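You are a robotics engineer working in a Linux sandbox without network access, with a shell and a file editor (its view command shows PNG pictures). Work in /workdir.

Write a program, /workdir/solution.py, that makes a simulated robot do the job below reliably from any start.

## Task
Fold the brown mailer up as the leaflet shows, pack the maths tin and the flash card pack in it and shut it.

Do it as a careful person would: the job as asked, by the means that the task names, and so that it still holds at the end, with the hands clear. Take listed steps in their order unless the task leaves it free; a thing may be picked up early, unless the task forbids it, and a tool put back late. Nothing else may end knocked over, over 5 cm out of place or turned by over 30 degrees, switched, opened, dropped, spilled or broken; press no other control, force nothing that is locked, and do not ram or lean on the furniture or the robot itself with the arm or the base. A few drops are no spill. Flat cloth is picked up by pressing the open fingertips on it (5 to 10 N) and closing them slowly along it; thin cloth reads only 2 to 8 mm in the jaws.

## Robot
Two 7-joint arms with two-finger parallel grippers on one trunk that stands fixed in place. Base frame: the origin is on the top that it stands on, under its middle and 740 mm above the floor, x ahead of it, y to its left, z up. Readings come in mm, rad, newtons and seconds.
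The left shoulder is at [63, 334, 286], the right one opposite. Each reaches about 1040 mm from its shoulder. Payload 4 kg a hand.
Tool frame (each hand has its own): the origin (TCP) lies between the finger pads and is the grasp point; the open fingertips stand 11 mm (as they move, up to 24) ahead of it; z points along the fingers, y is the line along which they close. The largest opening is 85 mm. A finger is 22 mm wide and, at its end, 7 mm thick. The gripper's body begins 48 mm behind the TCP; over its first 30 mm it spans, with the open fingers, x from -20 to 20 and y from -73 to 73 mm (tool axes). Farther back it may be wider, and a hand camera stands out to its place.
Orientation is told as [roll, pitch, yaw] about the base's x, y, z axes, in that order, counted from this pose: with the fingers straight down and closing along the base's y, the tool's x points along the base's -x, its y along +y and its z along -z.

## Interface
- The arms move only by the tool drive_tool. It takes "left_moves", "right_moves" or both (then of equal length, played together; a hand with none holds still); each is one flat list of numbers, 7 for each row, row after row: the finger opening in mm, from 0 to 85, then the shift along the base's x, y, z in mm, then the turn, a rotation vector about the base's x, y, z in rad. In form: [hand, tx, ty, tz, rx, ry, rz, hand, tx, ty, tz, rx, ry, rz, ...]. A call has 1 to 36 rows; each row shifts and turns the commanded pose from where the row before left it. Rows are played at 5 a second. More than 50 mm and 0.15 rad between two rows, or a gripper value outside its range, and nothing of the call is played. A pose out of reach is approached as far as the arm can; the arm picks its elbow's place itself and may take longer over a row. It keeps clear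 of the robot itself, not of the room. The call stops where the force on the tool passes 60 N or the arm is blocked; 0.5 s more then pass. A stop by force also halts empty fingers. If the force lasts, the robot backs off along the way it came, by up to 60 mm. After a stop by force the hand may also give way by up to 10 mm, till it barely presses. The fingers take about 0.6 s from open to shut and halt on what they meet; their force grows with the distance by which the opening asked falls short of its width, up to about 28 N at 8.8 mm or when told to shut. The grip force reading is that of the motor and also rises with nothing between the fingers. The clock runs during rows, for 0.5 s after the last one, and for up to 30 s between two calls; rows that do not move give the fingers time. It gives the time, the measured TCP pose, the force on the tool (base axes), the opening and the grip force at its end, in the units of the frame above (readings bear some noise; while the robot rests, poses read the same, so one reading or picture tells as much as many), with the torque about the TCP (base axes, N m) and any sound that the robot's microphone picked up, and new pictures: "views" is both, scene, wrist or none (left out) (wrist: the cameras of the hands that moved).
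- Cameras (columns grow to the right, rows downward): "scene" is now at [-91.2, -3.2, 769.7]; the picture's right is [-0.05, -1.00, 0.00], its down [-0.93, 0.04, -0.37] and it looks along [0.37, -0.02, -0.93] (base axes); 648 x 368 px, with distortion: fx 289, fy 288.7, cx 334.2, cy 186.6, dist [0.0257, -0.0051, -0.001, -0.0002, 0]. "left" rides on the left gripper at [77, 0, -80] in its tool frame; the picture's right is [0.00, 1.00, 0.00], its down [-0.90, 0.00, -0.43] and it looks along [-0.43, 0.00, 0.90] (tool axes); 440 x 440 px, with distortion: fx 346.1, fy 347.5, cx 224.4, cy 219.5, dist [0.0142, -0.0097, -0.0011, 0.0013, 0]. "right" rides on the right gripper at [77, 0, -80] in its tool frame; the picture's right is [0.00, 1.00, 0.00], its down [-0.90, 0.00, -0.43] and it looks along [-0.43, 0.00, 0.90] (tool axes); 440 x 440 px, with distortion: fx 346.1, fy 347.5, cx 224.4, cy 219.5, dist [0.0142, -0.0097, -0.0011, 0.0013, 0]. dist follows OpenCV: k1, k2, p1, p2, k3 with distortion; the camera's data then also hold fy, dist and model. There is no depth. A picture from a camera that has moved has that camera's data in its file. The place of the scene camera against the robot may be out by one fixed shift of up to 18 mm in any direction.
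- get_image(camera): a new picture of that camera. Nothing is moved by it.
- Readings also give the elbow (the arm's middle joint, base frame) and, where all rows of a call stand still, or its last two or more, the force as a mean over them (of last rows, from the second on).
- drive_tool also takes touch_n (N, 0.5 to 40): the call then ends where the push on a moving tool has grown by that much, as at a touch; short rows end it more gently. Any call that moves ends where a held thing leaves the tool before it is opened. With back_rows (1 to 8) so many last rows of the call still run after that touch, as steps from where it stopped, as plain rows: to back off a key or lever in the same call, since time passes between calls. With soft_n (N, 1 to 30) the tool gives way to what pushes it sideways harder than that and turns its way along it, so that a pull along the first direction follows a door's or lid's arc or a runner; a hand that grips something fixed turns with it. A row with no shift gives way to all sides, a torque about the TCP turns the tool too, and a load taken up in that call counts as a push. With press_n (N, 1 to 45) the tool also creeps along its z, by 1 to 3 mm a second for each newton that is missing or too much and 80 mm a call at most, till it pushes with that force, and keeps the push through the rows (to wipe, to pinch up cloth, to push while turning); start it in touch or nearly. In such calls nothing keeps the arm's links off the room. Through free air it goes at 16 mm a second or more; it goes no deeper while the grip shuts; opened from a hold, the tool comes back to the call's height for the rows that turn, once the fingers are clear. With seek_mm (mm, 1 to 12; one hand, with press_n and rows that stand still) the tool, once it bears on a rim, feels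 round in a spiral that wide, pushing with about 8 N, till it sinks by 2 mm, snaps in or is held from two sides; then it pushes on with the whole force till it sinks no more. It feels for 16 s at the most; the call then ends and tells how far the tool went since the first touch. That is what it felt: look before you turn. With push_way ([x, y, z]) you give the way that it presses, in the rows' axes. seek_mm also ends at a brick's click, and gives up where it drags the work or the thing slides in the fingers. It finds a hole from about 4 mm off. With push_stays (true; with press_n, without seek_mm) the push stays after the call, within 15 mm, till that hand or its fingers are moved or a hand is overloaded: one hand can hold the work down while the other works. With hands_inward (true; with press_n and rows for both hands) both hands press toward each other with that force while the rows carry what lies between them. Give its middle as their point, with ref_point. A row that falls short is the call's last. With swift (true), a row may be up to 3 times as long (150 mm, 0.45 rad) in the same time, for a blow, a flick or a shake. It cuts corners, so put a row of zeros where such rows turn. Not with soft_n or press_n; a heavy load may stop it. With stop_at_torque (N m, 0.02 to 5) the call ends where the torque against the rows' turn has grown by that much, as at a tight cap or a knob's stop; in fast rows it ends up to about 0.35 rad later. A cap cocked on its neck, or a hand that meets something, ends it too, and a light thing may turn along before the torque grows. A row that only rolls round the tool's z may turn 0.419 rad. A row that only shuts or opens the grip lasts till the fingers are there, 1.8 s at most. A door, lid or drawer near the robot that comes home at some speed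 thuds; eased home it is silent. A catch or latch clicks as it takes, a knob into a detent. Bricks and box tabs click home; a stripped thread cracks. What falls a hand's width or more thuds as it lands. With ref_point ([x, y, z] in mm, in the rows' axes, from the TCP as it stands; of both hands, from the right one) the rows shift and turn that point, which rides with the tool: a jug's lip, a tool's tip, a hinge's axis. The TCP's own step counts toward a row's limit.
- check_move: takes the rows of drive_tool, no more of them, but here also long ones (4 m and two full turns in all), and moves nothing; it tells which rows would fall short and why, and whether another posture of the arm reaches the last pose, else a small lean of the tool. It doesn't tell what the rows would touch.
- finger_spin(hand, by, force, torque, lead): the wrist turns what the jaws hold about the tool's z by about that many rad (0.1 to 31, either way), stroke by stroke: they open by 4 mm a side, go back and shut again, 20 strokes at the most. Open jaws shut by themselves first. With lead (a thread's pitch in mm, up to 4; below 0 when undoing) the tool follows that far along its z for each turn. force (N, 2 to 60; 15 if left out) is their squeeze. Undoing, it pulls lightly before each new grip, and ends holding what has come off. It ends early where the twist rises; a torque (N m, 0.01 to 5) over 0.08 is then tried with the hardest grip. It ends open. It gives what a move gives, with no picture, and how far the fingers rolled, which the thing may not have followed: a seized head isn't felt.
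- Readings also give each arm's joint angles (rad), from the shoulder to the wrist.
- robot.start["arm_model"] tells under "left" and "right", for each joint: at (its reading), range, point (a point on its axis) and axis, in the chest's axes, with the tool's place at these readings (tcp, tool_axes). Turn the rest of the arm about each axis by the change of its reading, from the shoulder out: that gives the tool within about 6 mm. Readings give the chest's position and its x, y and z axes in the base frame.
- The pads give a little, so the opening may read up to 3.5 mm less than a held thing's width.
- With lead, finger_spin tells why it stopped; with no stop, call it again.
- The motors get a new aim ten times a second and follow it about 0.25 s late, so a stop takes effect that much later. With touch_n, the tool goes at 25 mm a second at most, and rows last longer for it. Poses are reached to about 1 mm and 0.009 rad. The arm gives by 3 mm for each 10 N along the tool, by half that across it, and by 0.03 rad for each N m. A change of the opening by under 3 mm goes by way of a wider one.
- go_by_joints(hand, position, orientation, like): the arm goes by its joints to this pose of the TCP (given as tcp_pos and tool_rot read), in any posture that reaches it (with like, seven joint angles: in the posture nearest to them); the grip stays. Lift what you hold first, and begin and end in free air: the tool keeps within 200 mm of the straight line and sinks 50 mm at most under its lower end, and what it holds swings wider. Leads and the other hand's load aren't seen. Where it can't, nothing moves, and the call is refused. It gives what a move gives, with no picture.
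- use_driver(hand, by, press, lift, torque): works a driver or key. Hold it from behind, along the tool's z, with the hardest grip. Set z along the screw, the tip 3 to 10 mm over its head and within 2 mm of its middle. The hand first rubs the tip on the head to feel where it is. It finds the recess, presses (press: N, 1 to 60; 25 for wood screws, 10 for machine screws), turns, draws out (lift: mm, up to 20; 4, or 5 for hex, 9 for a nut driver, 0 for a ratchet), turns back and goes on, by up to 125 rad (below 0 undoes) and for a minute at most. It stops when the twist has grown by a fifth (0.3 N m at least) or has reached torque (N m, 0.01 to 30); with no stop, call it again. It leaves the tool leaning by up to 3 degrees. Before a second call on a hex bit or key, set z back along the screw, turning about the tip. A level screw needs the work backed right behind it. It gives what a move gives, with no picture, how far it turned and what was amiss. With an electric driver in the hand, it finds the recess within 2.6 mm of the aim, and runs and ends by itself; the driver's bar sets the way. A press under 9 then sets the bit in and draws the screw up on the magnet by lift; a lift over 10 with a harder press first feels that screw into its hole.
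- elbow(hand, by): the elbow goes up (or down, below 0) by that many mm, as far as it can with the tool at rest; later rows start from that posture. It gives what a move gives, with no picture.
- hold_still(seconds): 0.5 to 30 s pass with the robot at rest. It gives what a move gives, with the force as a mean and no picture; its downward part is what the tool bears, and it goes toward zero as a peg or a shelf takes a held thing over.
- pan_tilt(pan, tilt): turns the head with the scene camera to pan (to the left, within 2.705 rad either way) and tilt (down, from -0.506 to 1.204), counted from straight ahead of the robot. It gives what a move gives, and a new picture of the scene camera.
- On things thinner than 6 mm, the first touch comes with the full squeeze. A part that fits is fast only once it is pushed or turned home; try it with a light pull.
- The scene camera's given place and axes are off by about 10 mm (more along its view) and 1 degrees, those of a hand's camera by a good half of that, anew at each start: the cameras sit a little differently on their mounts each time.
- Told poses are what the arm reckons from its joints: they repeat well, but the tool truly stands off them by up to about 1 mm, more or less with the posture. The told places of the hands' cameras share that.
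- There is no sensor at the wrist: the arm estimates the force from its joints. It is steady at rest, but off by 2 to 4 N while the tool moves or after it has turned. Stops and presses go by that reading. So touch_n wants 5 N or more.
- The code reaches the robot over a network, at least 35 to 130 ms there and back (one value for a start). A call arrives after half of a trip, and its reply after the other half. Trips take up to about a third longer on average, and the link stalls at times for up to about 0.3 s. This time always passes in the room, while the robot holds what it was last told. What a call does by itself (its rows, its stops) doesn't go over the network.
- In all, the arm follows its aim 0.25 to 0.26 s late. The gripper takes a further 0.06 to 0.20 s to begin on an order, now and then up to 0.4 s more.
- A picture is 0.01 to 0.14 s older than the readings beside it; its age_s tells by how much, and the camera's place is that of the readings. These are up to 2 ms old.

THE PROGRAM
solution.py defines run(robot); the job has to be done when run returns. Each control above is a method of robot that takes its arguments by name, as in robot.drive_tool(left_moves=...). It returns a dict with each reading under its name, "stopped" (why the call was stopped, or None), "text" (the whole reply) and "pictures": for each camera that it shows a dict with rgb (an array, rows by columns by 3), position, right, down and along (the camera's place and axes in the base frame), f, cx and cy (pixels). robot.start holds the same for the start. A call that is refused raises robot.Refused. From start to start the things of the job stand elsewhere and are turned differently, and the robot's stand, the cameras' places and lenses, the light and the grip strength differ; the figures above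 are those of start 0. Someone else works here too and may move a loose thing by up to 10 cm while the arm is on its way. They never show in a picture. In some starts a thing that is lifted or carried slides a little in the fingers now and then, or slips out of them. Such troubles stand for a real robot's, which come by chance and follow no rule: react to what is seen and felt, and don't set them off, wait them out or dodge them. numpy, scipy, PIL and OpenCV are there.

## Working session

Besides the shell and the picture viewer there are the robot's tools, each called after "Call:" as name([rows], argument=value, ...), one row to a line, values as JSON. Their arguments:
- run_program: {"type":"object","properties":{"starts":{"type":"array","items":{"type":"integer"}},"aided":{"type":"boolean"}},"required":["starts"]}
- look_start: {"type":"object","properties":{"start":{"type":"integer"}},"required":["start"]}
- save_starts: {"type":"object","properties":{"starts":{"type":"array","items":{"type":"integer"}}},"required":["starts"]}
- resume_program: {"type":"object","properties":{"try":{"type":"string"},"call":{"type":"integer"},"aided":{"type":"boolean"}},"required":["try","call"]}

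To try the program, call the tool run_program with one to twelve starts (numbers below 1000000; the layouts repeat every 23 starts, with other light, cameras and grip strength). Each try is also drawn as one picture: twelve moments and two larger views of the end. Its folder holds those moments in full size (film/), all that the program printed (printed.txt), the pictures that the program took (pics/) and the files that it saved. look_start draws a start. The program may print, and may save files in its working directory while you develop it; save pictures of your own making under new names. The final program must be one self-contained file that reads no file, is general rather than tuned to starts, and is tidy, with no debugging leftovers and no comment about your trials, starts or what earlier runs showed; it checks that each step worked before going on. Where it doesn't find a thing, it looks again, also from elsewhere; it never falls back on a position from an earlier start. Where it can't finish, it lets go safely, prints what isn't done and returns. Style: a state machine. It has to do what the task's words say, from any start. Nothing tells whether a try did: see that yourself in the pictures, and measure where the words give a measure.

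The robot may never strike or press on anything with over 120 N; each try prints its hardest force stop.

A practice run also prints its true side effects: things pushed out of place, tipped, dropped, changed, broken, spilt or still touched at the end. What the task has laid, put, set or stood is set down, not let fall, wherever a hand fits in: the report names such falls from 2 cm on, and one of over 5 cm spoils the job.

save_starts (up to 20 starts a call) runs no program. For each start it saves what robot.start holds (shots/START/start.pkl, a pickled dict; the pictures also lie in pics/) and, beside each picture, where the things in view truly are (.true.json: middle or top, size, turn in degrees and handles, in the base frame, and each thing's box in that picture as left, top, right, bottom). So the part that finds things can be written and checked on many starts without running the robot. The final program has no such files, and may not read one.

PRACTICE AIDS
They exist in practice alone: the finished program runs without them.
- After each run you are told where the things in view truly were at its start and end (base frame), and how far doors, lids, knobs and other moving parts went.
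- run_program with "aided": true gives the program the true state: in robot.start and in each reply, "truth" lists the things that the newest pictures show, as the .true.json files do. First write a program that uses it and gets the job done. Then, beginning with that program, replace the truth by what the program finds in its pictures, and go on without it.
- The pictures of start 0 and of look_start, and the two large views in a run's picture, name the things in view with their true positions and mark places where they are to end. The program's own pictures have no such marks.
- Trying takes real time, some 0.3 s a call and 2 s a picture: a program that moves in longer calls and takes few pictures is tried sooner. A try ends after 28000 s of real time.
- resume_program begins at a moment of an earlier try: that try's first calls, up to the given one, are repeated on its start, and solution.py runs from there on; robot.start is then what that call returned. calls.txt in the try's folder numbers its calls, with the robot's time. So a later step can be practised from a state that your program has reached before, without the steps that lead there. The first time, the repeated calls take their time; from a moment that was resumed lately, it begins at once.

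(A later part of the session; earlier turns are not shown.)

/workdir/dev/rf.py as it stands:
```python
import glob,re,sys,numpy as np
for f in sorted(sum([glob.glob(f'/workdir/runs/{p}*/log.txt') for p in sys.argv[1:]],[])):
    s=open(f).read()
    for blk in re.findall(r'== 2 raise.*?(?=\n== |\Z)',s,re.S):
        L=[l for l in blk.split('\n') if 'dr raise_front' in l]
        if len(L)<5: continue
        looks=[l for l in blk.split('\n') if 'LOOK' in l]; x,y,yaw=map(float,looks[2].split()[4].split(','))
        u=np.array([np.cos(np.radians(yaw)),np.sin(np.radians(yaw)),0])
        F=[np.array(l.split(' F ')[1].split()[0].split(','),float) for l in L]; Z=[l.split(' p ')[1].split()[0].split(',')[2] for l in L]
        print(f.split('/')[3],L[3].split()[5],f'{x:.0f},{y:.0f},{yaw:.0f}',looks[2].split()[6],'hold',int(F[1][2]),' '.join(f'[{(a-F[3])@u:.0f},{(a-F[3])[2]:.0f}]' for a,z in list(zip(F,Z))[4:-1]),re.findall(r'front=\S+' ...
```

Call:
run_program(starts=[17,34,36,37,39,24,25,26], aided=true)

```text
start 17: the program ran to its end; ended at 733 s after 377 calls; force stops 0; side effects: none; picture: runs/065_start17/film.png
truly, at the start (base frame, mm): brown mailer middle [199.0, 106.0, 2.0], turned 112.0 degrees; maths tin middle [172.0, -207.0, 9.0], turned -49.0 degrees; brown mailer inside top [195.0, 105.0, 3.0], turned 112.0 degrees; flash card pack middle [20.0, 466.0, 9.0], turned 25.0 degrees; brown mailer left front ear middle [338.0, 17.0, 2.0], turned to -0.0 degrees (shut 90.0, open 0.0); brown mailer front wall middle [290.0, 142.0, 2.0], turned to 0.0 degrees (shut 90.0, open 0.0); brown mailer left outer wall middle [250.0, -24.0, 2.0], turned to 0.0 degrees (shut 90.0, open 0.0); brown mailer left wall top middle [263.0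, -56.0, 2.0], turned to 0.0 degrees (shut 90.0, open 0.0); brown mailer left inner wall middle [276.0, -88.0, 2.0], turned to 0.0 degrees (shut 90.0, open 0.0); brown mailer left back ear middle [159.0, -55.0, 2.0], turned to 0.0 degrees (shut 90.0, open 0.0); brown mailer right front ear middle [239.0, 267.0, 2.0], turned to -0.0 degrees (shut 90.0, open 0.0); brown mailer back wall middle [108.0, 70.0, 2.0], turned to -0.0 degrees (shut 90.0, open 0.0); brown mailer right outer wall middle [147.0, 237.0, 2.0], turned to 0.0 degrees (shut 90.0, open 0.0); brown mailer right wall top middle [134.0, 269.0, 2.0], turned to 0.0 degrees (shut 90.0, open 0.0); brown mailer left lid wing middle [61.0, -78.0, 2.0], turned to 0.0 degrees (shut 90.0, open 0.0); brown mailer right back ear middle [59.0, 196.0, 2.0], turned to 0.0 degrees (shut 90.0, open 0.0)
truly, at the end (base frame, mm): brown mailer middle [218.0, -23.0, 2.0], turned 106.0 degrees; maths tin middle [206.0, -520.0, 9.0], turned -180.0 degrees; brown mailer inside top [214.0, -24.0, 3.0], turned 106.0 degrees; flash card pack middle [20.0, 466.0, 9.0], turned 25.0 degrees; brown mailer left inner wall middle [253.0, -146.0, 79.0], turned to 72.8 degrees (shut 90.0, open 0.0); brown mailer left lid wing middle [133.0, -173.0, 118.0], turned to 0.8 degrees (shut 90.0, open 0.0); brown mailer right lid wing middle [66.0, 59.0, 118.0], turned to 0.3 degrees (shut 90.0, open 0.0); brown mailer tuck flap middle [60.0, -68.0, 200.0], turned to -0.6 degrees (shut 90.0, open 0.0); brown mailer left wall top middle [259.0, -166.0, 54.0], turned to 11.2 degrees (shut 90.0, open 0.0); brown mailer lid middle [100.0, -57.0, 117.0], turned to -0.4 degrees (shut 90.0, open 0.0); brown mailer left front ear middle [308.0,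 -111.0, 44.0], turned to 81.9 degrees (shut 90.0, open 0.0); brown mailer right front ear middle [247.0, 108.0, 42.0], turned to 64.1 degrees (shut 90.0, open 0.0); brown mailer left back ear middle [197.0, -143.0, 42.0], turned to 80.4 degrees (shut 90.0, open 0.0); brown mailer right back ear middle [131.0, 75.0, 40.0], turned to 63.0 degrees (shut 90.0, open 0.0); brown mailer left outer wall middle [253.0, -146.0, 27.0], turned to 52.2 degrees (shut 90.0, open 0.0); brown mailer right inner wall middle [162.0, 172.0, 37.0], turned to 0.6 degrees (shut 90.0, open 0.0)
truly, parts that move: brown mailer left front ear turns from 90 (shut) to 0 (open) degrees: -0 at the start, -0 to 149.8 on the way, 81.9 at the end; brown mailer front wall turns from 90 (shut) to 0 (open) degrees: 0 at the start, 0 to 91.4 on the way, 50.7 at the end; brown mailer left outer wall turns from 90 (shut) to 0 (open) degrees: 0 at the start, 0 to 90.4 on the way, 52.2 at the end; brown mailer left wall top turns from 90 (shut) to 0 (open) degrees: 0 at the start, -4.9 to 61.3 on the way, 11.2 at the end; brown mailer left inner wall turns from 90 (shut) to 0 (open) degrees: 0 at the start, 0 to 122.2 on the way, 72.8 at the end; brown mailer left back ear turns from 90 (shut) to 0 (open) degrees: 0 at the start, 0 to 146.7 on the way, 80.4 at the end; brown mailer right front ear turns from 90 (shut) to 0 (open) degrees: -0 at the start, -0 to 149.4 on the way, 64.1 at the end; brown mailer back wall turns from 90 (shut) to 0 (open) degrees: -0 at the start, -0 to 133.7 on the way, 64.2 at the end
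Could not roll the right wall: a side wall has come undone
Could not roll the right wall: the mailer is not to be seen in the shape that it should have
Could not roll the right wall: a side wall has come undone
Could not roll the right wall: the mailer is not to be seen in the shape that it should have
Not done: roll the right wall, roll the left wall, pack the maths tin, pack the flash cards, fold the right wing, fold the left wing and the tuck flap, shut the lid

start 34: the program ran to its end; ended at 629 s after 327 calls; force stops 0; side effects: none; picture: runs/065_start34/film.png
truly, at the start (base frame, mm): brown mailer middle [140.0, 35.0, 2.0], turned 85.0 degrees; maths tin middle [235.0, -346.0, 9.0], turned 144.0 degrees; brown mailer inside top [136.0, 35.0, 3.0], turned 85.0 degrees; flash card pack middle [189.0, 441.0, 9.0], turned -34.0 degrees; brown mailer front wall middle [238.0, 27.0, 2.0], turned to 0.0 degrees (shut 90.0, open 0.0); brown mailer left front ear middle [226.0, -107.0, 2.0], turned to -0.0 degrees (shut 90.0, open 0.0); brown mailer right front ear middle [248.0, 161.0, 2.0], turned to -0.0 degrees (shut 90.0, open 0.0); brown mailer left outer wall middle [129.0, -105.0, 2.0], turned to 0.0 degrees (shut 90.0, open 0.0); brown mailer left wall top middle [126.0, -139.0, 2.0], turned to 0.0 degrees (shut 90.0, open 0.0); brown mailer left inner wall middle [123.0, -173.0, 2.0], turned to 0.0 degrees (shut 90.0, open 0.0); brown mailer right outer wall middle [152.0, 175.0, 2.0], turned to 0.0 degrees (shut 90.0, open 0.0); brown mailer right wall top middle [155.0, 209.0, 2.0], turned to 0.0 degrees (shut 90.0, open 0.0); brown mailer back wall middle [43.0, 43.0, 2.0], turned to -0.0 degrees (shut 90.0, open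 0.0)
truly, at the end (base frame, mm): brown mailer middle [238.0, -2.0, 2.0], turned 54.0 degrees; brown mailer right wall top middle [300.0, 83.0, 65.0], turned to 89.6 degrees (shut 90.0, open 0.0); brown mailer right outer wall middle [302.0, 85.0, 33.0], turned to 89.5 degrees (shut 90.0, open 0.0); brown mailer right inner wall middle [298.0, 80.0, 34.0], turned to 89.7 degrees (shut 90.0, open 0.0); brown mailer right lid wing middle [290.0, 73.0, 43.0], turned to 103.1 degrees (shut 90.0, open 0.0); brown mailer right front ear middle [332.0, 59.0, 34.0], turned to 89.5 degrees (shut 90.0, open 0.0); brown mailer front wall middle [294.0, -43.0, 33.0], turned to 84.7 degrees (shut 90.0, open 0.0); brown mailer tuck flap middle [288.0, -39.0, 40.0], turned to 87.3 degrees (shut 90.0, open 0.0); brown mailer left front ear middle [207.0, -110.0, 34.0], turned to 89.5 degrees (shut 90.0, open 0.0); brown mailer left wall top middle [175.0, -87.0, 65.0], turned to 89.8 degrees (shut 90.0, open 0.0); brown mailer left lid wing middle [181.0, -75.0, 43.0], turned to 101.2 degrees (shut 90.0, open 0.0); brown mailer lid middle [234.0, 0.0, 66.0], turned to 91.1 degrees (shut 90.0, open 0.0); brown mailer left outer wall middle [173.0, -89.0, 33.0], turned to 89.5 degrees (shut 90.0, open 0.0); brown mailer back wall middle [183.0, 38.0, 33.0], turned to 87.6 degrees (shut 90.0, open 0.0)
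truly, parts that move: brown mailer front wall turns from 90 (shut) to 0 (open) degrees: 0 at the start, 0 to 90.9 on the way, 84.7 at the end; brown mailer left front ear turns from 90 (shut) to 0 (open) degrees: -0 at the start, -0 to 151.9 on the way, 89.5 at the end; brown mailer right front ear turns from 90 (shut) to 0 (open) degrees: -0 at the start, -0 to 150.8 on the way, 89.5 at the end; brown mailer left outer wall turns from 90 (shut) to 0 (open) degrees: 0 at the start, 0 to 90.4 on the way, 89.5 at the end; brown mailer left wall top turns from 90 (shut) to 0 (open) degrees: 0 at the start, 0 to 91.3 on the way, 89.8 at the end; brown mailer left inner wall turns from 90 (shut) to 0 (open) degrees: 0 at the start, 0 to 109.2 on the way, 89.6 at the end; brown mailer right outer wall turns from 90 (shut) to 0 (open) degrees: 0 at the start, 0 to 90.4 on the way, 89.5 at the end; brown mailer right wall top turns from 90 (shut) to 0 (open) degrees: 0 at the start, 0 to 91.6 on the way, 89.6 at the end
The mailer is folded, packed and shut.

start 36: the program ran to its end; ended at 631 s after 308 calls; force stops 0; side effects: none; picture: runs/065_start36/film.png
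truly, at the start (base frame, mm): brown mailer middle [202.0, 140.0, 2.0], turned 68.0 degrees; maths tin middle [118.0, -191.0, 9.0], turned -135.0 degrees; brown mailer inside top [198.0, 142.0, 3.0], turned 68.0 degrees; flash card pack middle [313.0, 550.0, 9.0], turned -28.0 degrees; brown mailer front wall middle [293.0, 104.0, 2.0], turned to 0.0 degrees (shut 90.0, open 0.0); brown mailer left front ear middle [242.0, -21.0, 2.0], turned to -0.0 degrees (shut 90.0, open 0.0); brown mailer right inner wall middle [279.0, 335.0, 2.0], turned to 0.0 degrees (shut 90.0, open 0.0); brown mailer right front ear middle [342.0, 230.0, 2.0], turned to -0.0 degrees (shut 90.0, open 0.0); brown mailer right wall top middle [266.0, 303.0, 2.0], turned to 0.0 degrees (shut 90.0, open 0.0); brown mailer left outer wall middle [150.0, 10.0, 2.0], turned to 0.0 degrees (shut 90.0, open 0.0); brown mailer left wall top middle [138.0, -22.0, 2.0], turned to 0.0 degrees (shut 90.0, open 0.0); brown mailer right outer wall middle [254.0, 271.0, 2.0], turned to 0.0 degrees (shut 90.0, open 0.0); brown mailer left inner wall middle [125.0, -54.0, 2.0], turned to 0.0 degrees (shut 90.0, open 0.0); brown mailer right back ear middle [162.0, 301.0, 2.0], turned to 0.0 degrees (shut 90.0, open 0.0); brown mailer back wall middle [111.0, 176.0, 2.0], turned to -0.0 degrees (shut 90.0, open 0.0); brown mailer left back ear middle [62.0, 51.0, 2.0], turned to 0.0 degrees (shut 90.0, open 0.0)
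truly, at the end (base frame, mm): brown mailer middle [232.0, 7.0, 2.0], turned 54.0 degrees; brown mailer right wall top middle [294.0, 92.0, 65.0], turned to 83.4 degrees (shut 90.0, open 0.0); brown mailer right outer wall middle [296.0, 94.0, 33.0], turned to 89.6 degrees (shut 90.0, open 0.0); brown mailer right inner wall middle [291.0, 88.0, 34.0], turned to 95.9 degrees (shut 90.0, open 0.0); brown mailer right front ear middle [325.0, 68.0, 34.0], turned to 89.5 degrees (shut 90.0, open 0.0); brown mailer right lid wing middle [287.0, 80.0, 42.0], turned to 103.1 degrees (shut 90.0, open 0.0); brown mailer front wall middle [288.0, -34.0, 33.0], turned to 85.0 degrees (shut 90.0, open 0.0); brown mailer tuck flap middle [283.0, -31.0, 38.0], turned to 90.4 degrees (shut 90.0, open 0.0); brown mailer left front ear middle [202.0, -102.0, 34.0], turned to 89.5 degrees (shut 90.0, open 0.0); brown mailer left wall top middle [170.0, -78.0, 64.0], turned to 93.0 degrees (shut 90.0, open 0.0); brown mailer lid middle [231.0, 7.0, 65.0], turned to 88.6 degrees (shut 90.0, open 0.0); brown mailer left lid wing middle [178.0, -69.0, 42.0], turned to 101.3 degrees (shut 90.0, open 0.0); brown mailer left inner wall middle [172.0, -75.0, 33.0], turned to 86.3 degrees (shut 90.0, open 0.0); brown mailer left outer wall middle [168.0, -81.0, 33.0], turned to 89.6 degrees (shut 90.0, open 0.0); brown mailer back wall middle [178.0, 46.0, 33.0], turned to 90.7 degrees (shut 90.0, open 0.0)
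truly, parts that move: brown mailer front wall turns from 90 (shut) to 0 (open) degrees: 0 at the start, 0 to 90.2 on the way, 85 at the end; brown mailer left front ear turns from 90 (shut) to 0 (open) degrees: -0 at the start, -0 to 152.1 on the way, 89.5 at the end; brown mailer right inner wall turns from 90 (shut) to 0 (open) degrees: 0 at the start, 0 to 102 on the way, 95.9 at the end; brown mailer right front ear turns from 90 (shut) to 0 (open) degrees: -0 at the start, -0 to 151.8 on the way, 89.5 at the end; brown mailer right wall top turns from 90 (shut) to 0 (open) degrees: 0 at the start, 0 to 96.2 on the way, 83.4 at the end; brown mailer left outer wall turns from 90 (shut) to 0 (open) degrees: 0 at the start, 0 to 90.4 on the way, 89.6 at the end; brown mailer left wall top turns from 90 (shut) to 0 (open) degrees: 0 at the start, 0 to 99.3 on the way, 93 at the end; brown mailer right outer wall turns from 90 (shut) to 0 (open) degrees: 0 at the start, 0 to 90.4 on the way, 89.6 at the end
The mailer is folded, packed and shut.

start 37: the program ran to its end; ended at 604 s after 307 calls; force stops 0; side effects: none; picture: runs/065_start37/film.png
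truly, at the start (base frame, mm): brown mailer middle [205.0, 183.0, 2.0], turned 80.0 degrees; maths tin middle [174.0, -182.0, 9.0], turned -56.0 degrees; brown mailer inside top [201.0, 183.0, 3.0], turned 80.0 degrees; flash card pack middle [229.0, 561.0, 9.0], turned 25.0 degrees; brown mailer front wall middle [302.0, 166.0, 2.0], turned to 0.0 degrees (shut 90.0, open 0.0); brown mailer left front ear middle [277.0, 33.0, 2.0], turned to -0.0 degrees (shut 90.0, open 0.0); brown mailer right front ear middle [324.0, 299.0, 2.0], turned to -0.0 degrees (shut 90.0, open 0.0); brown mailer right inner wall middle [241.0, 389.0, 2.0], turned to 0.0 degrees (shut 90.0, open 0.0); brown mailer left outer wall middle [181.0, 45.0, 2.0], turned to 0.0 degrees (shut 90.0, open 0.0); brown mailer right wall top middle [235.0, 355.0, 2.0], turned to 0.0 degrees (shut 90.0, open 0.0); brown mailer left wall top middle [175.0, 11.0, 2.0], turned to 0.0 degrees (shut 90.0, open 0.0); brown mailer left inner wall middle [169.0, -23.0, 2.0], turned to 0.0 degrees (shut 90.0, open 0.0); brown mailer right outer wall middle [229.0, 321.0, 2.0], turned to 0.0 degrees (shut 90.0, open 0.0)
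truly, at the end (base frame, mm): brown mailer middle [227.0, 5.0, 2.0], turned 53.0 degrees; brown mailer right wall top middle [290.0, 90.0, 65.0], turned to 81.0 degrees (shut 90.0, open 0.0); brown mailer right outer wall middle [292.0, 92.0, 33.0], turned to 89.6 degrees (shut 90.0, open 0.0); brown mailer right inner wall middle [287.0, 86.0, 35.0], turned to 98.2 degrees (shut 90.0, open 0.0); brown mailer right front ear middle [321.0, 66.0, 34.0], turned to 89.6 degrees (shut 90.0, open 0.0); brown mailer right lid wing middle [281.0, 79.0, 42.0], turned to 103.2 degrees (shut 90.0, open 0.0); brown mailer front wall middle [282.0, -36.0, 33.0], turned to 85.1 degrees (shut 90.0, open 0.0); brown mailer tuck flap middle [277.0, -33.0, 38.0], turned to 88.7 degrees (shut 90.0, open 0.0); brown mailer left front ear middle [195.0, -102.0, 34.0], turned to 89.5 degrees (shut 90.0, open 0.0); brown mailer left wall top middle [164.0, -79.0, 64.0], turned to 93.3 degrees (shut 90.0, open 0.0); brown mailer lid middle [225.0, 7.0, 65.0], turned to 90.1 degrees (shut 90.0, open 0.0); brown mailer left lid wing middle [171.0, -68.0, 42.0], turned to 101.3 degrees (shut 90.0, open 0.0); brown mailer left inner wall middle [166.0, -76.0, 33.0], turned to 86.0 degrees (shut 90.0, open 0.0); brown mailer left outer wall middle [162.0, -82.0, 33.0], turned to 89.6 degrees (shut 90.0, open 0.0); brown mailer back wall middle [173.0, 45.0, 33.0], turned to 89.2 degrees (shut 90.0, open 0.0)
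truly, parts that move: brown mailer front wall turns from 90 (shut) to 0 (open) degrees: 0 at the start, 0 to 90.1 on the way, 85.1 at the end; brown mailer left front ear turns from 90 (shut) to 0 (open) degrees: -0 at the start, -0 to 150.8 on the way, 89.5 at the end; brown mailer right front ear turns from 90 (shut) to 0 (open) degrees: -0 at the start, -0 to 152.7 on the way, 89.6 at the end; brown mailer right inner wall turns from 90 (shut) to 0 (open) degrees: 0 at the start, 0 to 108.1 on the way, 98.2 at the end; brown mailer left outer wall turns from 90 (shut) to 0 (open) degrees: 0 at the start, 0 to 90.4 on the way, 89.6 at the end; brown mailer right wall top turns from 90 (shut) to 0 (open) degrees: 0 at the start, 0 to 98 on the way, 81 at the end; brown mailer left wall top turns from 90 (shut) to 0 (open) degrees: 0 at the start, 0 to 99.1 on the way, 93.3 at the end; brown mailer left inner wall turns from 90 (shut) to 0 (open) degrees: 0 at the start, 0 to 107.3 on the way, 86 at the end
The mailer is folded, packed and shut.

start 39: the program ran to its end; ended at 619 s after 325 calls; force stops 0; side effects: none; picture: runs/065_start39/film.png
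truly, at the start (base frame, mm): brown mailer middle [171.0, 14.0, 2.0], turned 100.0 degrees; maths tin middle [202.0, -367.0, 9.0], turned -158.0 degrees; brown mailer inside top [167.0, 13.0, 3.0], turned 100.0 degrees; flash card pack middle [217.0, 353.0, 9.0], turned 176.0 degrees; brown mailer left front ear middle [290.0, -103.0, 2.0], turned to -0.0 degrees (shut 90.0, open 0.0); brown mailer right front ear middle [244.0, 163.0, 2.0], turned to -0.0 degrees (shut 90.0, open 0.0); brown mailer left inner wall middle [207.0, -192.0, 2.0], turned to 0.0 degrees (shut 90.0, open 0.0); brown mailer left wall top middle [201.0, -159.0, 2.0], turned to 0.0 degrees (shut 90.0, open 0.0); brown mailer left outer wall middle [195.0, -124.0, 2.0], turned to 0.0 degrees (shut 90.0, open 0.0); brown mailer front wall middle [268.0, 30.0, 2.0], turned to 0.0 degrees (shut 90.0, open 0.0); brown mailer right wall top middle [141.0, 186.0, 2.0], turned to 0.0 degrees (shut 90.0, open 0.0); brown mailer right inner wall middle [136.0, 220.0, 2.0], turned to 0.0 degrees (shut 90.0, open 0.0); brown mailer right outer wall middle [147.0, 152.0, 2.0], turned to 0.0 degrees (shut 90.0, open 0.0)
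truly, at the end (base frame, mm): brown mailer middle [227.0, 4.0, 2.0], turned 54.0 degrees; brown mailer right wall top middle [289.0, 89.0, 65.0], turned to 88.6 degrees (shut 90.0, open 0.0); brown mailer right outer wall middle [291.0, 92.0, 33.0], turned to 89.5 degrees (shut 90.0, open 0.0); brown mailer right front ear middle [321.0, 66.0, 34.0], turned to 89.5 degrees (shut 90.0, open 0.0); brown mailer right inner wall middle [287.0, 86.0, 34.0], turned to 90.7 degrees (shut 90.0, open 0.0); brown mailer right lid wing middle [281.0, 78.0, 44.0], turned to 103.2 degrees (shut 90.0, open 0.0); brown mailer tuck flap middle [279.0, -33.0, 40.0], turned to 89.8 degrees (shut 90.0, open 0.0); brown mailer front wall middle [283.0, -37.0, 33.0], turned to 84.7 degrees (shut 90.0, open 0.0); brown mailer left front ear middle [197.0, -104.0, 34.0], turned to 89.5 degrees (shut 90.0, open 0.0); brown mailer left wall top middle [165.0, -81.0, 65.0], turned to 90.2 degrees (shut 90.0, open 0.0); brown mailer lid middle [226.0, 5.0, 66.0], turned to 88.7 degrees (shut 90.0, open 0.0); brown mailer left lid wing middle [173.0, -71.0, 43.0], turned to 101.4 degrees (shut 90.0, open 0.0); brown mailer left outer wall middle [163.0, -84.0, 33.0], turned to 89.5 degrees (shut 90.0, open 0.0); brown mailer back wall middle [173.0, 43.0, 33.0], turned to 89.6 degrees (shut 90.0, open 0.0)
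truly, parts that move: brown mailer left front ear turns from 90 (shut) to 0 (open) degrees: -0 at the start, -0 to 151.8 on the way, 89.5 at the end; brown mailer right front ear turns from 90 (shut) to 0 (open) degrees: -0 at the start, -0 to 152 on the way, 89.5 at the end; brown mailer left inner wall turns from 90 (shut) to 0 (open) degrees: 0 at the start, 0 to 108.7 on the way, 89.1 at the end; brown mailer left wall top turns from 90 (shut) to 0 (open) degrees: 0 at the start, 0 to 98.8 on the way, 90.2 at the end; brown mailer left outer wall turns from 90 (shut) to 0 (open) degrees: 0 at the start, 0 to 90.4 on the way, 89.5 at the end; brown mailer front wall turns from 90 (shut) to 0 (open) degrees: 0 at the start, 0 to 90 on the way, 84.7 at the end; brown mailer right wall top turns from 90 (shut) to 0 (open) degrees: 0 at the start, 0 to 94.1 on the way, 88.6 at the end; brown mailer right inner wall turns from 90 (shut) to 0 (open) degrees: 0 at the start, 0 to 108.3 on the way, 90.7 at the end
The mailer is folded, packed and shut.

start 24: the program ran to its end; ended at 671 s after 362 calls; force stops 0; side effects: none; picture: runs/065_start24/film.png
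truly, at the start (base frame, mm): brown mailer middle [222.0, -74.0, 2.0], turned 107.0 degrees; maths tin middle [261.0, -404.0, 9.0], turned -168.0 degrees; brown mailer inside top [218.0, -75.0, 3.0], turned 107.0 degrees; flash card pack middle [247.0, 367.0, 9.0], turned 128.0 degrees; brown mailer right front ear middle [275.0, 83.0, 2.0], turned to -0.0 degrees (shut 90.0, open 0.0); brown mailer front wall middle [315.0, -46.0, 2.0], turned to 0.0 degrees (shut 90.0, open 0.0); brown mailer left front ear middle [353.0, -175.0, 2.0], turned to -0.0 degrees (shut 90.0, open 0.0); brown mailer left inner wall middle [282.0, -274.0, 2.0], turned to 0.0 degrees (shut 90.0, open 0.0); brown mailer right outer wall middle [181.0, 60.0, 2.0], turned to 0.0 degrees (shut 90.0, open 0.0); brown mailer right wall top middle [171.0, 93.0, 2.0], turned to 0.0 degrees (shut 90.0, open 0.0); brown mailer left wall top middle [272.0, -241.0, 2.0], turned to 0.0 degrees (shut 90.0, open 0.0); brown mailer right inner wall middle [161.0, 126.0, 2.0], turned to 0.0 degrees (shut 90.0, open 0.0); brown mailer left outer wall middle [262.0, -208.0, 2.0], turned to 0.0 degrees (shut 90.0, open 0.0)
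truly, at the end (base frame, mm): brown mailer middle [228.0, -15.0, 2.0], turned 107.0 degrees; maths tin middle [261.0, -404.0, 9.0], turned -168.0 degrees; brown mailer inside top [224.0, -16.0, 3.0], turned 107.0 degrees; flash card pack middle [247.0, 367.0, 9.0], turned 128.0 degrees; brown mailer tuck flap middle [96.0, -56.0, 210.0], turned to -0.1 degrees (shut 90.0, open 0.0); brown mailer left lid wing middle [160.0, -162.0, 124.0], turned to 0.8 degrees (shut 90.0, open 0.0); brown mailer right lid wing middle [89.0, 68.0, 124.0], turned to 0.8 degrees (shut 90.0, open 0.0); brown mailer left inner wall middle [264.0, -133.0, 71.0], turned to 65.8 degrees (shut 90.0, open 0.0); brown mailer lid middle [125.0, -47.0, 123.0], turned to -0.2 degrees (shut 90.0, open 0.0); brown mailer left wall top middle [272.0, -158.0, 53.0], turned to 35.5 degrees (shut 90.0, open 0.0); brown mailer left front ear middle [318.0, -101.0, 43.0], turned to 82.5 degrees (shut 90.0, open 0.0); brown mailer left back ear middle [214.0, -135.0, 40.0], turned to 79.5 degrees (shut 90.0, open 0.0); brown mailer right front ear middle [253.0, 110.0, 43.0], turned to 76.8 degrees (shut 90.0, open 0.0); brown mailer right back ear middle [146.0, 81.0, 39.0], turned to 69.1 degrees (shut 90.0, open 0.0); brown mailer right inner wall middle [169.0, 176.0, 44.0], turned to 0.8 degrees (shut 90.0, open 0.0); brown mailer left outer wall middle [266.0, -138.0, 26.0], turned to 49.4 degrees (shut 90.0, open 0.0)
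truly, parts that move: brown mailer right front ear turns from 90 (shut) to 0 (open) degrees: -0 at the start, -0 to 150.6 on the way, 76.8 at the end; brown mailer front wall turns from 90 (shut) to 0 (open) degrees: 0 at the start, 0 to 91.1 on the way, 53.6 at the end; brown mailer left front ear turns from 90 (shut) to 0 (open) degrees: -0 at the start, -0 to 151.4 on the way, 82.5 at the end; brown mailer left inner wall turns from 90 (shut) to 0 (open) degrees: 0 at the start, 0 to 118.7 on the way, 65.8 at the end; brown mailer right outer wall turns from 90 (shut) to 0 (open) degrees: 0 at the start, 0 to 81.8 on the way, 24.5 at the end; brown mailer right wall top turns from 90 (shut) to 0 (open) degrees: 0 at the start, 0 to 7.3 on the way, 0.7 at the end; brown mailer left wall top turns from 90 (shut) to 0 (open) degrees: 0 at the start, 0 to 72.8 on the way, 35.5 at the end; brown mailer right inner wall turns from 90 (shut) to 0 (open) degrees: 0 at the start, 0 to 6.5 on the way, 0.8 at the end
Could not roll the right wall: a side wall has come undone
Could not roll the right wall: the mailer is not to be seen in the shape that it should have
Could not roll the right wall: the mailer is not to be seen in the shape that it should have
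Could not roll the right wall: a side wall has come undone
Not done: roll the right wall, roll the left wall, pack the maths tin, pack the flash cards, fold the right wing, fold the left wing and the tuck flap, shut the lid

start 25: the program ran to its end; ended at 655 s after 338 calls; force stops 0; side effects: none; picture: runs/065_start25/film.png
truly, at the start (base frame, mm): brown mailer middle [272.0, 168.0, 2.0], turned 78.0 degrees; maths tin middle [133.0, -154.0, 9.0], turned 113.0 degrees; brown mailer inside top [268.0, 169.0, 3.0], turned 78.0 degrees; flash card pack middle [221.0, 508.0, 9.0], turned 16.0 degrees; brown mailer left front ear middle [339.0, 16.0, 2.0], turned to -0.0 degrees (shut 90.0, open 0.0); brown mailer left outer wall middle [243.0, 31.0, 2.0], turned to 0.0 degrees (shut 90.0, open 0.0); brown mailer front wall middle [368.0, 148.0, 2.0], turned to 0.0 degrees (shut 90.0, open 0.0); brown mailer left wall top middle [236.0, -3.0, 2.0], turned to 0.0 degrees (shut 90.0, open 0.0); brown mailer left inner wall middle [229.0, -37.0, 2.0], turned to 0.0 degrees (shut 90.0, open 0.0); brown mailer right inner wall middle [315.0, 373.0, 2.0], turned to 0.0 degrees (shut 90.0, open 0.0); brown mailer right wall top middle [308.0, 339.0, 2.0], turned to 0.0 degrees (shut 90.0, open 0.0); brown mailer left back ear middle [150.0, 56.0, 2.0], turned to 0.0 degrees (shut 90.0, open 0.0); brown mailer right outer wall middle [301.0, 305.0, 2.0], turned to 0.0 degrees (shut 90.0, open 0.0); brown mailer right front ear middle [394.0, 280.0, 2.0], turned to -0.0 degrees (shut 90.0, open 0.0); brown mailer back wall middle [176.0, 188.0, 2.0], turned to -0.0 degrees (shut 90.0, open 0.0); brown mailer right back ear middle [205.0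, 320.0, 2.0], turned to 0.0 degrees (shut 90.0, open 0.0)
truly, at the end (base frame, mm): brown mailer middle [228.0, 4.0, 2.0], turned 53.0 degrees; brown mailer right wall top middle [291.0, 88.0, 64.0], turned to 93.0 degrees (shut 90.0, open 0.0); brown mailer right outer wall middle [293.0, 91.0, 33.0], turned to 89.6 degrees (shut 90.0, open 0.0); brown mailer right front ear middle [323.0, 65.0, 34.0], turned to 89.5 degrees (shut 90.0, open 0.0); brown mailer right lid wing middle [282.0, 78.0, 43.0], turned to 103.1 degrees (shut 90.0, open 0.0); brown mailer right inner wall middle [289.0, 85.0, 33.0], turned to 86.3 degrees (shut 90.0, open 0.0); brown mailer front wall middle [283.0, -37.0, 33.0], turned to 85.2 degrees (shut 90.0, open 0.0); brown mailer tuck flap middle [278.0, -33.0, 39.0], turned to 88.3 degrees (shut 90.0, open 0.0); brown mailer left front ear middle [197.0, -103.0, 34.0], turned to 89.5 degrees (shut 90.0, open 0.0); brown mailer left wall top middle [165.0, -80.0, 64.0], turned to 93.6 degrees (shut 90.0, open 0.0); brown mailer lid middle [225.0, 6.0, 66.0], turned to 90.3 degrees (shut 90.0, open 0.0); brown mailer left lid wing middle [172.0, -69.0, 43.0], turned to 101.2 degrees (shut 90.0, open 0.0); brown mailer left inner wall middle [167.0, -77.0, 33.0], turned to 85.7 degrees (shut 90.0, open 0.0); brown mailer left outer wall middle [163.0, -83.0, 33.0], turned to 89.6 degrees (shut 90.0, open 0.0); brown mailer back wall middle [174.0, 45.0, 33.0], turned to 88.4 degrees (shut 90.0, open 0.0)
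truly, parts that move: brown mailer left front ear turns from 90 (shut) to 0 (open) degrees: -0 at the start, -0 to 151.9 on the way, 89.5 at the end; brown mailer left outer wall turns from 90 (shut) to 0 (open) degrees: 0 at the start, 0 to 90.4 on the way, 89.6 at the end; brown mailer front wall turns from 90 (shut) to 0 (open) degrees: 0 at the start, 0 to 90.3 on the way, 85.2 at the end; brown mailer left wall top turns from 90 (shut) to 0 (open) degrees: 0 at the start, 0 to 98.9 on the way, 93.6 at the end; brown mailer left inner wall turns from 90 (shut) to 0 (open) degrees: 0 at the start, 0 to 109.2 on the way, 85.7 at the end; brown mailer right inner wall turns from 90 (shut) to 0 (open) degrees: 0 at the start, 0 to 109.4 on the way, 86.3 at the end; brown mailer right wall top turns from 90 (shut) to 0 (open) degrees: 0 at the start, 0 to 97.4 on the way, 93 at the end; brown mailer left back ear turns from 90 (shut) to 0 (open) degrees: 0 at the start, -0.4 to 143.6 on the way, 89.6 at the end
Could not pack the flash cards: the flash card pack is not under the hand
The mailer is folded, packed and shut.

start 26: the program ran to its end; ended at 692 s after 376 calls; force stops 0; side effects: none; picture: runs/065_start26/film.png
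truly, at the start (base frame, mm): brown mailer middle [257.0, 50.0, 2.0], turned 107.0 degrees; maths tin middle [205.0, -326.0, 9.0], turned -59.0 degrees; brown mailer inside top [253.0, 49.0, 3.0], turned 107.0 degrees; flash card pack middle [205.0, 343.0, 9.0], turned 14.0 degrees; brown mailer left front ear middle [389.0, -50.0, 2.0], turned to -0.0 degrees (shut 90.0, open 0.0); brown mailer left inner wall middle [318.0, -150.0, 2.0], turned to 0.0 degrees (shut 90.0, open 0.0); brown mailer left wall top middle [308.0, -117.0, 2.0], turned to 0.0 degrees (shut 90.0, open 0.0); brown mailer left outer wall middle [298.0, -84.0, 2.0], turned to 0.0 degrees (shut 90.0, open 0.0); brown mailer right front ear middle [310.0, 207.0, 2.0], turned to -0.0 degrees (shut 90.0, open 0.0); brown mailer front wall middle [350.0, 79.0, 2.0], turned to 0.0 degrees (shut 90.0, open 0.0); brown mailer left back ear middle [204.0, -107.0, 2.0], turned to 0.0 degrees (shut 90.0, open 0.0); brown mailer right inner wall middle [195.0, 250.0, 2.0], turned to 0.0 degrees (shut 90.0, open 0.0); brown mailer right wall top middle [205.0, 217.0, 2.0], turned to 0.0 degrees (shut 90.0, open 0.0); brown mailer right outer wall middle [216.0, 184.0, 2.0], turned to 0.0 degrees (shut 90.0, open 0.0); brown mailer back wall middle [163.0, 21.0, 2.0], turned to -0.0 degrees (shut 90.0, open 0.0)
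truly, at the end (base frame, mm): brown mailer middle [241.0, 0.0, 2.0], turned 54.0 degrees; brown mailer right wall top middle [303.0, 84.0, 65.0], turned to 88.7 degrees (shut 90.0, open 0.0); brown mailer right outer wall middle [305.0, 87.0, 33.0], turned to 89.5 degrees (shut 90.0, open 0.0); brown mailer right lid wing middle [294.0, 75.0, 43.0], turned to 103.1 degrees (shut 90.0, open 0.0); brown mailer right inner wall middle [301.0, 81.0, 34.0], turned to 90.6 degrees (shut 90.0, open 0.0); brown mailer right front ear middle [335.0, 61.0, 34.0], turned to 89.5 degrees (shut 90.0, open 0.0); brown mailer front wall middle [297.0, -41.0, 33.0], turned to 84.6 degrees (shut 90.0, open 0.0); brown mailer tuck flap middle [291.0, -37.0, 40.0], turned to 87.4 degrees (shut 90.0, open 0.0); brown mailer left front ear middle [211.0, -109.0, 34.0], turned to 89.5 degrees (shut 90.0, open 0.0); brown mailer left wall top middle [179.0, -85.0, 65.0], turned to 88.0 degrees (shut 90.0, open 0.0); brown mailer lid middle [238.0, 2.0, 66.0], turned to 90.9 degrees (shut 90.0, open 0.0); brown mailer left lid wing middle [185.0, -74.0, 43.0], turned to 101.0 degrees (shut 90.0, open 0.0); brown mailer left inner wall middle [181.0, -82.0, 34.0], turned to 91.3 degrees (shut 90.0, open 0.0); brown mailer left outer wall middle [177.0, -88.0, 33.0], turned to 89.5 degrees (shut 90.0, open 0.0); brown mailer back wall middle [186.0, 40.0, 33.0], turned to 87.6 degrees (shut 90.0, open 0.0)
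truly, parts that move: brown mailer left front ear turns from 90 (shut) to 0 (open) degrees: -0 at the start, -0 to 152.3 on the way, 89.5 at the end; brown mailer left inner wall turns from 90 (shut) to 0 (open) degrees: 0 at the start, 0 to 105.5 on the way, 91.3 at the end; brown mailer left wall top turns from 90 (shut) to 0 (open) degrees: 0 at the start, 0 to 98.9 on the way, 88 at the end; brown mailer left outer wall turns from 90 (shut) to 0 (open) degrees: 0 at the start, 0 to 90.4 on the way, 89.5 at the end; brown mailer right front ear turns from 90 (shut) to 0 (open) degrees: -0 at the start, -0 to 151.8 on the way, 89.5 at the end; brown mailer front wall turns from 90 (shut) to 0 (open) degrees: 0 at the start, 0 to 90.3 on the way, 84.6 at the end; brown mailer left back ear turns from 90 (shut) to 0 (open) degrees: 0 at the start, -0.2 to 144.8 on the way, 89.6 at the end; brown mailer right inner wall turns from 90 (shut) to 0 (open) degrees: 0 at the start, 0 to 103.2 on the way, 90.6 at the end
Could not pack the maths tin: the maths tin is not under the hand
The mailer is folded, packed and shut.
```

```bash
cd /workdir; for s in 17 24; do echo "# $s"; awk '/^== 8/{p++} p==1' runs/065_start$s/log.txt | grep -v -E 'let_go|stand_ready' | sed -E 's/ q [-0-9,]+//g' | cut -c1-200; done; python3 dev/rf.py 065; grep -c 'rot off' runs/065*/log.txt
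```

```text
# 17
== 8 roll the right wall from call 148 t 290.7
149 . 293.3 dr slide:933 r p 315,-65,54 F 1,-4,5 w 3.1 
151 LOOK 2 0.97 229,-9,15 err -2,-1,0 front=90/90 back=65/64 feL=82/86 beL=82/79 oL=38/38 feR=82/85 beR=81/80 oR=35/37
152 . 296.3 dr hold_ears_down:1188 l p 230,103,181 F 0,1,-1 w 85.2 
153 . 297.7 dr hold_ears_down:1192 l p 190,93,90 F 0,0,-2 w 85.2 
154 . 301.2 dr hold_ears_down:1193 l p 204,96,79 F 1,0,8 w 60.5 
155 LOOK 1 1.00 230,-7,15 err -1,1,0 front=93/90 back=85 feL=82/86 beL=82/79 oL=32/30 feR=82/86 beR=82/80 oR=36/36
156 . 303.8 dr roll_wall:1162 r p 315,-65,53 F 2,-5,0 w 40.1 
157 . 306.1 dr roll_wall:1163 r p 319,-190,192 F -2,-4,0 w 40.1 
158 . 309.2 dr wipe_over:1214 r p 298,-267,37 F 1,-3,0 w 19.9 
159 . 312.7 dr wipe_over:1215 r p 268,-151,120 F 3,-6,1 w 49.7 
160 . 318.1 dr wipe_over:1216 r p 253,-96,38 F 2,-6,1 w 36.7 
161 . 319.5 dr squeeze:1223 r p 253,-99,41 F 4,-7,0 w 28.3 
162 . 320.9 dr squeeze:1223 r p 255,-102,43 F 2,-2,-2 w 25.2 
162 !! squeeze:1223 stopped in row 3 (right hand): the held thing left the tool; t
163 . 322.3 dr squeeze:1223 l p 203,96,76 F 1,0,8 w 64.8 r p 256,-103,45 F 1,-2,-1 w 22.3 
164 . 324.2 dr squeeze:1223 r p 257,-108,46 F 1,-4,1 w 13.2 
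165 . 325.5 dr squeeze:1225 r p 257,-110,45 F -1,-3,2 w 9.6 
166 . 327.4 dr squeeze:1230 r p 257,-107,48 F 2,-11,5 w 13.2 
167 . 329.7 dr squeeze:1232 r p 257,-106,49 F 1,-3,-2 w 16.8 
167 . rot off right 2.8
168 . 330.6 dr squeeze:1233 r p 257,-108,45 F 1,-4,-1 w 16.8 
169 . 332.0 dr squeeze:1225 r p 258,-109,44 F -1,-4,0 w 9.6 
170 . 333.9 dr squeeze:1230 r p 258,-106,48 F 1,-9,3 w 12.7 
171 . 335.9 dr squeeze:1232 r p 258,-105,49 F 0,-2,0 w 16.3 
171 !! squeeze:1232 right hand out of reach, approached as far as the arm can: row 1 (row 1: the arm can't take that pose from this posture; short by 0.0 mm and 0.052 rad)
172 . 336.9 dr squeeze:1233 r p 256,-108,41 F 0,-4,-1 w 16.3 
173 . 338.2 dr squeeze:1225 r p 257,-110,40 F -1,-4,0 w 9.6 
174 . 340.1 dr squeeze:1230 r p 256,-106,44 F -1,-11,6 w 13.2 
175 . 342.5 dr squeeze:1232 r p 257,-106,45 F 1,-4,0 w 16.8 
175 . rot off right 2.9
176 . 343.5 dr squeeze:1233 r p 257,-108,41 F 2,-2,0 w 16.8 
177 . 344.8 dr squeeze:1225 r p 257,-109,40 F -1,-4,0 w 9.6 
178 . 346.8 dr squeeze:1230 r p 256,-106,43 F 2,-8,4 w 13.2 
179 . 349.2 dr squeeze:1232 r p 256,-105,45 F 2,-4,-2 w 16.8 
179 . rot off right 2.9
180 . 350.2 dr squeeze:1233 r p 257,-107,41 F 0,-5,-1 w 16.8 
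181 . 351.5 dr squeeze:1225 r p 257,-109,39 F 0,-3,-1 w 9.6 
182 . 353.4 dr squeeze:1230 r p 256,-105,43 F 1,-10,5 w 12.7 
183 . 355.4 dr squeeze:1232 r p 256,-104,45 F 1,-4,-1 w 16.3 
183 !! squeeze:1232 right hand out of reach, approached as far as the arm can: row 1 (row 1: the arm can't take that pose from this posture; short by 0.0 mm and 0.052 rad)
184 . 356.4 dr squeeze:1233 r p 257,-108,41 F 2,-4,-1 w 16.3 
185 . 357.7 dr squeeze:1225 r p 257,-110,40 F 0,-3,0 w 9.6 
186 . 359.7 dr squeeze:1230 r p 257,-106,44 F 2,-11,5 w 12.7 
187 . 361.5 dr squeeze:1232 r p 258,-105,45 F 1,-3,-1 w 16.3 
187 !! squeeze:1232 right hand out of reach, approached as far as the arm can: row 1 (row 1: the arm can't take that pose from this posture; short by 0.0 mm and 0.052 rad)
188 . 362.4 dr squeeze:1233 r p 256,-108,41 F 1,-4,-2 w 16.3 
189 . 364.0 dr squeeze:1236 r p 256,-108,33 F 0,-2,0 w 85.2 
190 . 365.9 dr squeeze:1237 r p 256,-109,128 F 1,-4,0 w 84.7 
192 LOOK 2 0.65 230,-15,17 err 0,-1,0 tilt 2 front=89 back=74 feL=82/80 beL=82/71 oL=31/21 feR=90/86 beR=90/82 oR=47/50 tR=45/34 iR=56/72
203 LOOK 3 0.88 225,-15,18 err -2,0,0 front=53/54 back=71 feL=81/79 beL=72 oL=30/30 feR=88/82 beR=90/80 oR=46/50 tR=46/32 iR=56/69
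# 24
== 8 roll the right wall from call 130 t 271.3
131 . 273.9 dr slide:933 r p 314,-69,55 F -1,-2,4 w 3.3 
133 LOOK 2 0.97 228,-10,15 err -1,0,0 front=90/89 back=63/63 feL=82/85 beL=82/79 oL=38/38 feR=82/85 beR=81/79 oR=34/36
134 . 277.1 dr hold_ears_down:1188 l p 227,103,180 F -2,2,-1 w 85.1 
135 . 279.2 dr hold_ears_down:1192 l p 188,91,89 F -2,0,0 w 85.1 
136 . 282.6 dr hold_ears_down:1193 l p 201,94,77 F -1,1,9 w 64.0 
137 LOOK 1 1.00 228,-11,15 err -1,-1,0 front=91/90 back=81 feL=82/87 beL=82/79 oL=32/30 feR=82/86 beR=82/80 oR=36/34
138 . 284.8 dr roll_wall:1162 r p 314,-69,53 F -1,0,0 w 40.0 
139 . 287.9 dr roll_wall:1163 r p 320,-193,193 F 0,0,-1 w 40.0 
140 . 291.1 dr wipe_over:1214 r p 300,-271,38 F 0,-2,0 w 19.6 
141 . 294.5 dr wipe_over:1215 r p 268,-156,121 F -1,-3,-2 w 49.6 
142 . 299.6 dr wipe_over:1216 r p 252,-100,40 F 1,0,1 w 36.3 
143 . 300.6 dr squeeze:1223 r p 253,-103,42 F 0,-1,0 w 27.4 
144 . 302.3 dr squeeze:1223 r p 254,-107,44 F 0,2,0 w 22.6 
145 . 303.5 dr squeeze:1223 r p 256,-112,47 F 0,1,-1 w 13.3 
146 . 304.9 dr squeeze:1225 r p 256,-114,44 F -1,3,1 w 9.6 
147 . 306.9 dr squeeze:1230 r p 255,-109,48 F 0,-6,6 w 12.6 
148 . 308.9 dr squeeze:1232 r p 256,-110,50 F 1,2,0 w 16.6 
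148 !! squeeze:1232 right hand out of reach, approached as far as the arm can: row 1 (row 1: the arm can't take that pose from this posture; short by 0.0 mm and 0.07 rad)
149 . 309.9 dr squeeze:1233 r p 255,-111,41 F -2,2,0 w 16.6 
150 . 311.2 dr squeeze:1225 r p 256,-112,41 F -2,2,0 w 9.6 
151 . 313.4 dr squeeze:1230 r p 255,-108,43 F 0,-4,5 w 12.9 
152 . 315.5 dr squeeze:1232 r p 255,-108,45 F 0,1,0 w 16.3 
152 !! squeeze:1232 right hand out of reach, approached as far as the arm can: row 1 (row 1: the arm can't take that pose from this posture; short by 0.0 mm and 0.07 rad)
153 . 316.4 dr squeeze:1233 r p 255,-111,41 F 0,2,0 w 16.3 
154 . 318.5 dr squeeze:1225 r p 256,-113,41 F -1,1,0 w 9.6 
155 . 320.5 dr squeeze:1230 r p 255,-109,45 F 0,-6,5 w 12.6 
156 . 322.7 dr squeeze:1232 r p 256,-108,47 F 0,2,-1 w 16.6 
156 !! squeeze:1232 right hand out of reach, approached as far as the arm can: row 1 (row 1: the arm can't take that pose from this posture; short by 0.0 mm and 0.052 rad)
157 . 323.6 dr squeeze:1233 r p 255,-112,41 F -1,2,0 w 16.6 
158 . 325.0 dr squeeze:1225 r p 254,-114,40 F -2,1,0 w 9.6 
159 . 327.0 dr squeeze:1230 r p 254,-109,44 F 0,-6,5 w 12.9 
160 . 328.8 dr squeeze:1232 r p 254,-108,45 F 0,2,-1 w 17.0 
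160 !! squeeze:1232 right hand out of reach, approached as far as the arm can: row 1 (row 1: the arm can't take that pose from this posture; short by 0.0 mm and 0.052 rad)
161 . 329.8 dr squeeze:1233 r p 256,-112,41 F 0,1,0 w 17.0 
162 . 331.2 dr squeeze:1225 r p 256,-113,40 F -1,2,0 w 9.6 
163 . 333.1 dr squeeze:1230 r p 255,-110,43 F 1,-6,5 w 13.3 
164 . 335.4 dr squeeze:1232 r p 256,-110,45 F 1,1,-2 w 17.8 
164 !! squeeze:1232 right hand out of reach, approached as far as the arm can: row 1 (row 1: the arm can't take that pose from this posture; short by 0.0 mm and 0.052 rad)
165 . 336.2 dr squeeze:1233 r p 255,-110,41 F -1,1,0 w 17.8 
166 . 337.6 dr squeeze:1225 r p 255,-113,40 F -1,-1,-1 w 9.6 
167 . 339.6 dr squeeze:1230 r p 255,-108,44 F 1,-7,5 w 12.9 
168 . 341.4 dr squeeze:1232 r p 256,-107,46 F 1,1,1 w 17.0 
168 !! squeeze:1232 right hand out of reach, approached as far as the arm can: row 1 (row 1: the arm can't take that pose from this posture; short by 0.0 mm and 0.07 rad)
169 . 342.3 dr squeeze:1233 r p 254,-112,41 F 1,2,-1 w 17.0 
170 . 344.6 dr squeeze:1236 r p 255,-112,31 F 0,0,1 w 85.1 
171 . 346.7 dr squeeze:1237 r p 255,-112,126 F 0,-1,0 w 85.1 
173 LOOK 2 0.49 233,-13,23 err 2,16,5 tilt 15 front=82 back=74 feL=82/75 beL=82/75 oL=38/29 feR=90/84 beR=90/80 oR=49/54 tR=26/39 iR=21/70
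184 LOOK 3 0.91 225,-22,16 err 0,1,0 front=53/53 back=70 feL=79/78 beL=79 oL=30/31 feR=87/82 beR=90/80 oR=49/50 tR=47/36 iR=55/65
065_start17 l 198,106,21 -1,0,-1 hold 23 [1,0] [15,-1] [3,1] [8,-3] [-0,0] ['front=45/44'] 
065_start24 r 221,-74,17 -1,0,0 hold 22 [-1,1] [10,0] [5,-3] [7,-4] [0,-2] ['front=45/44'] 
065_start25 l 273,170,-12 1,2,0 hold 20 [-2,1] [6,-1] [3,-3] [6,-2] [-2,0] ['front=44/43'] 
065_start26 l 257,49,17 0,-1,0 hold 14 [0,-1] [11,-2] [6,-3] [8,-4] [2,-2] ['front=44/44'] 
065_start34 l 142,35,-5 2,0,0 hold 19 [0,1] [8,2] [4,-4] [6,-4] [-1,0] ['front=44/44'] 
065_start36 l 202,139,-22 0,-2,0 hold 22 [0,1] [8,0] [3,-1] [7,-1] [0,0] ['front=43/43'] 
065_start37 l 205,183,-10 0,0,0 hold 15 [-1,-1] [8,-1] [2,-5] [5,-2] [-1,0] ['front=44/44'] 
065_start39 l 170,14,10 -1,0,0 hold 20 [0,0] [11,-1] [5,-1] [7,-3] [-1,-1] ['front=44/44'] 
runs/065_start17/log.txt:9
runs/065_start24/log.txt:0
runs/065_start25/log.txt:0
runs/065_start26/log.txt:1
runs/065_start34/log.txt:1
runs/065_start36/log.txt:1
runs/065_start37/log.txt:0
runs/065_start39/log.txt:1
```

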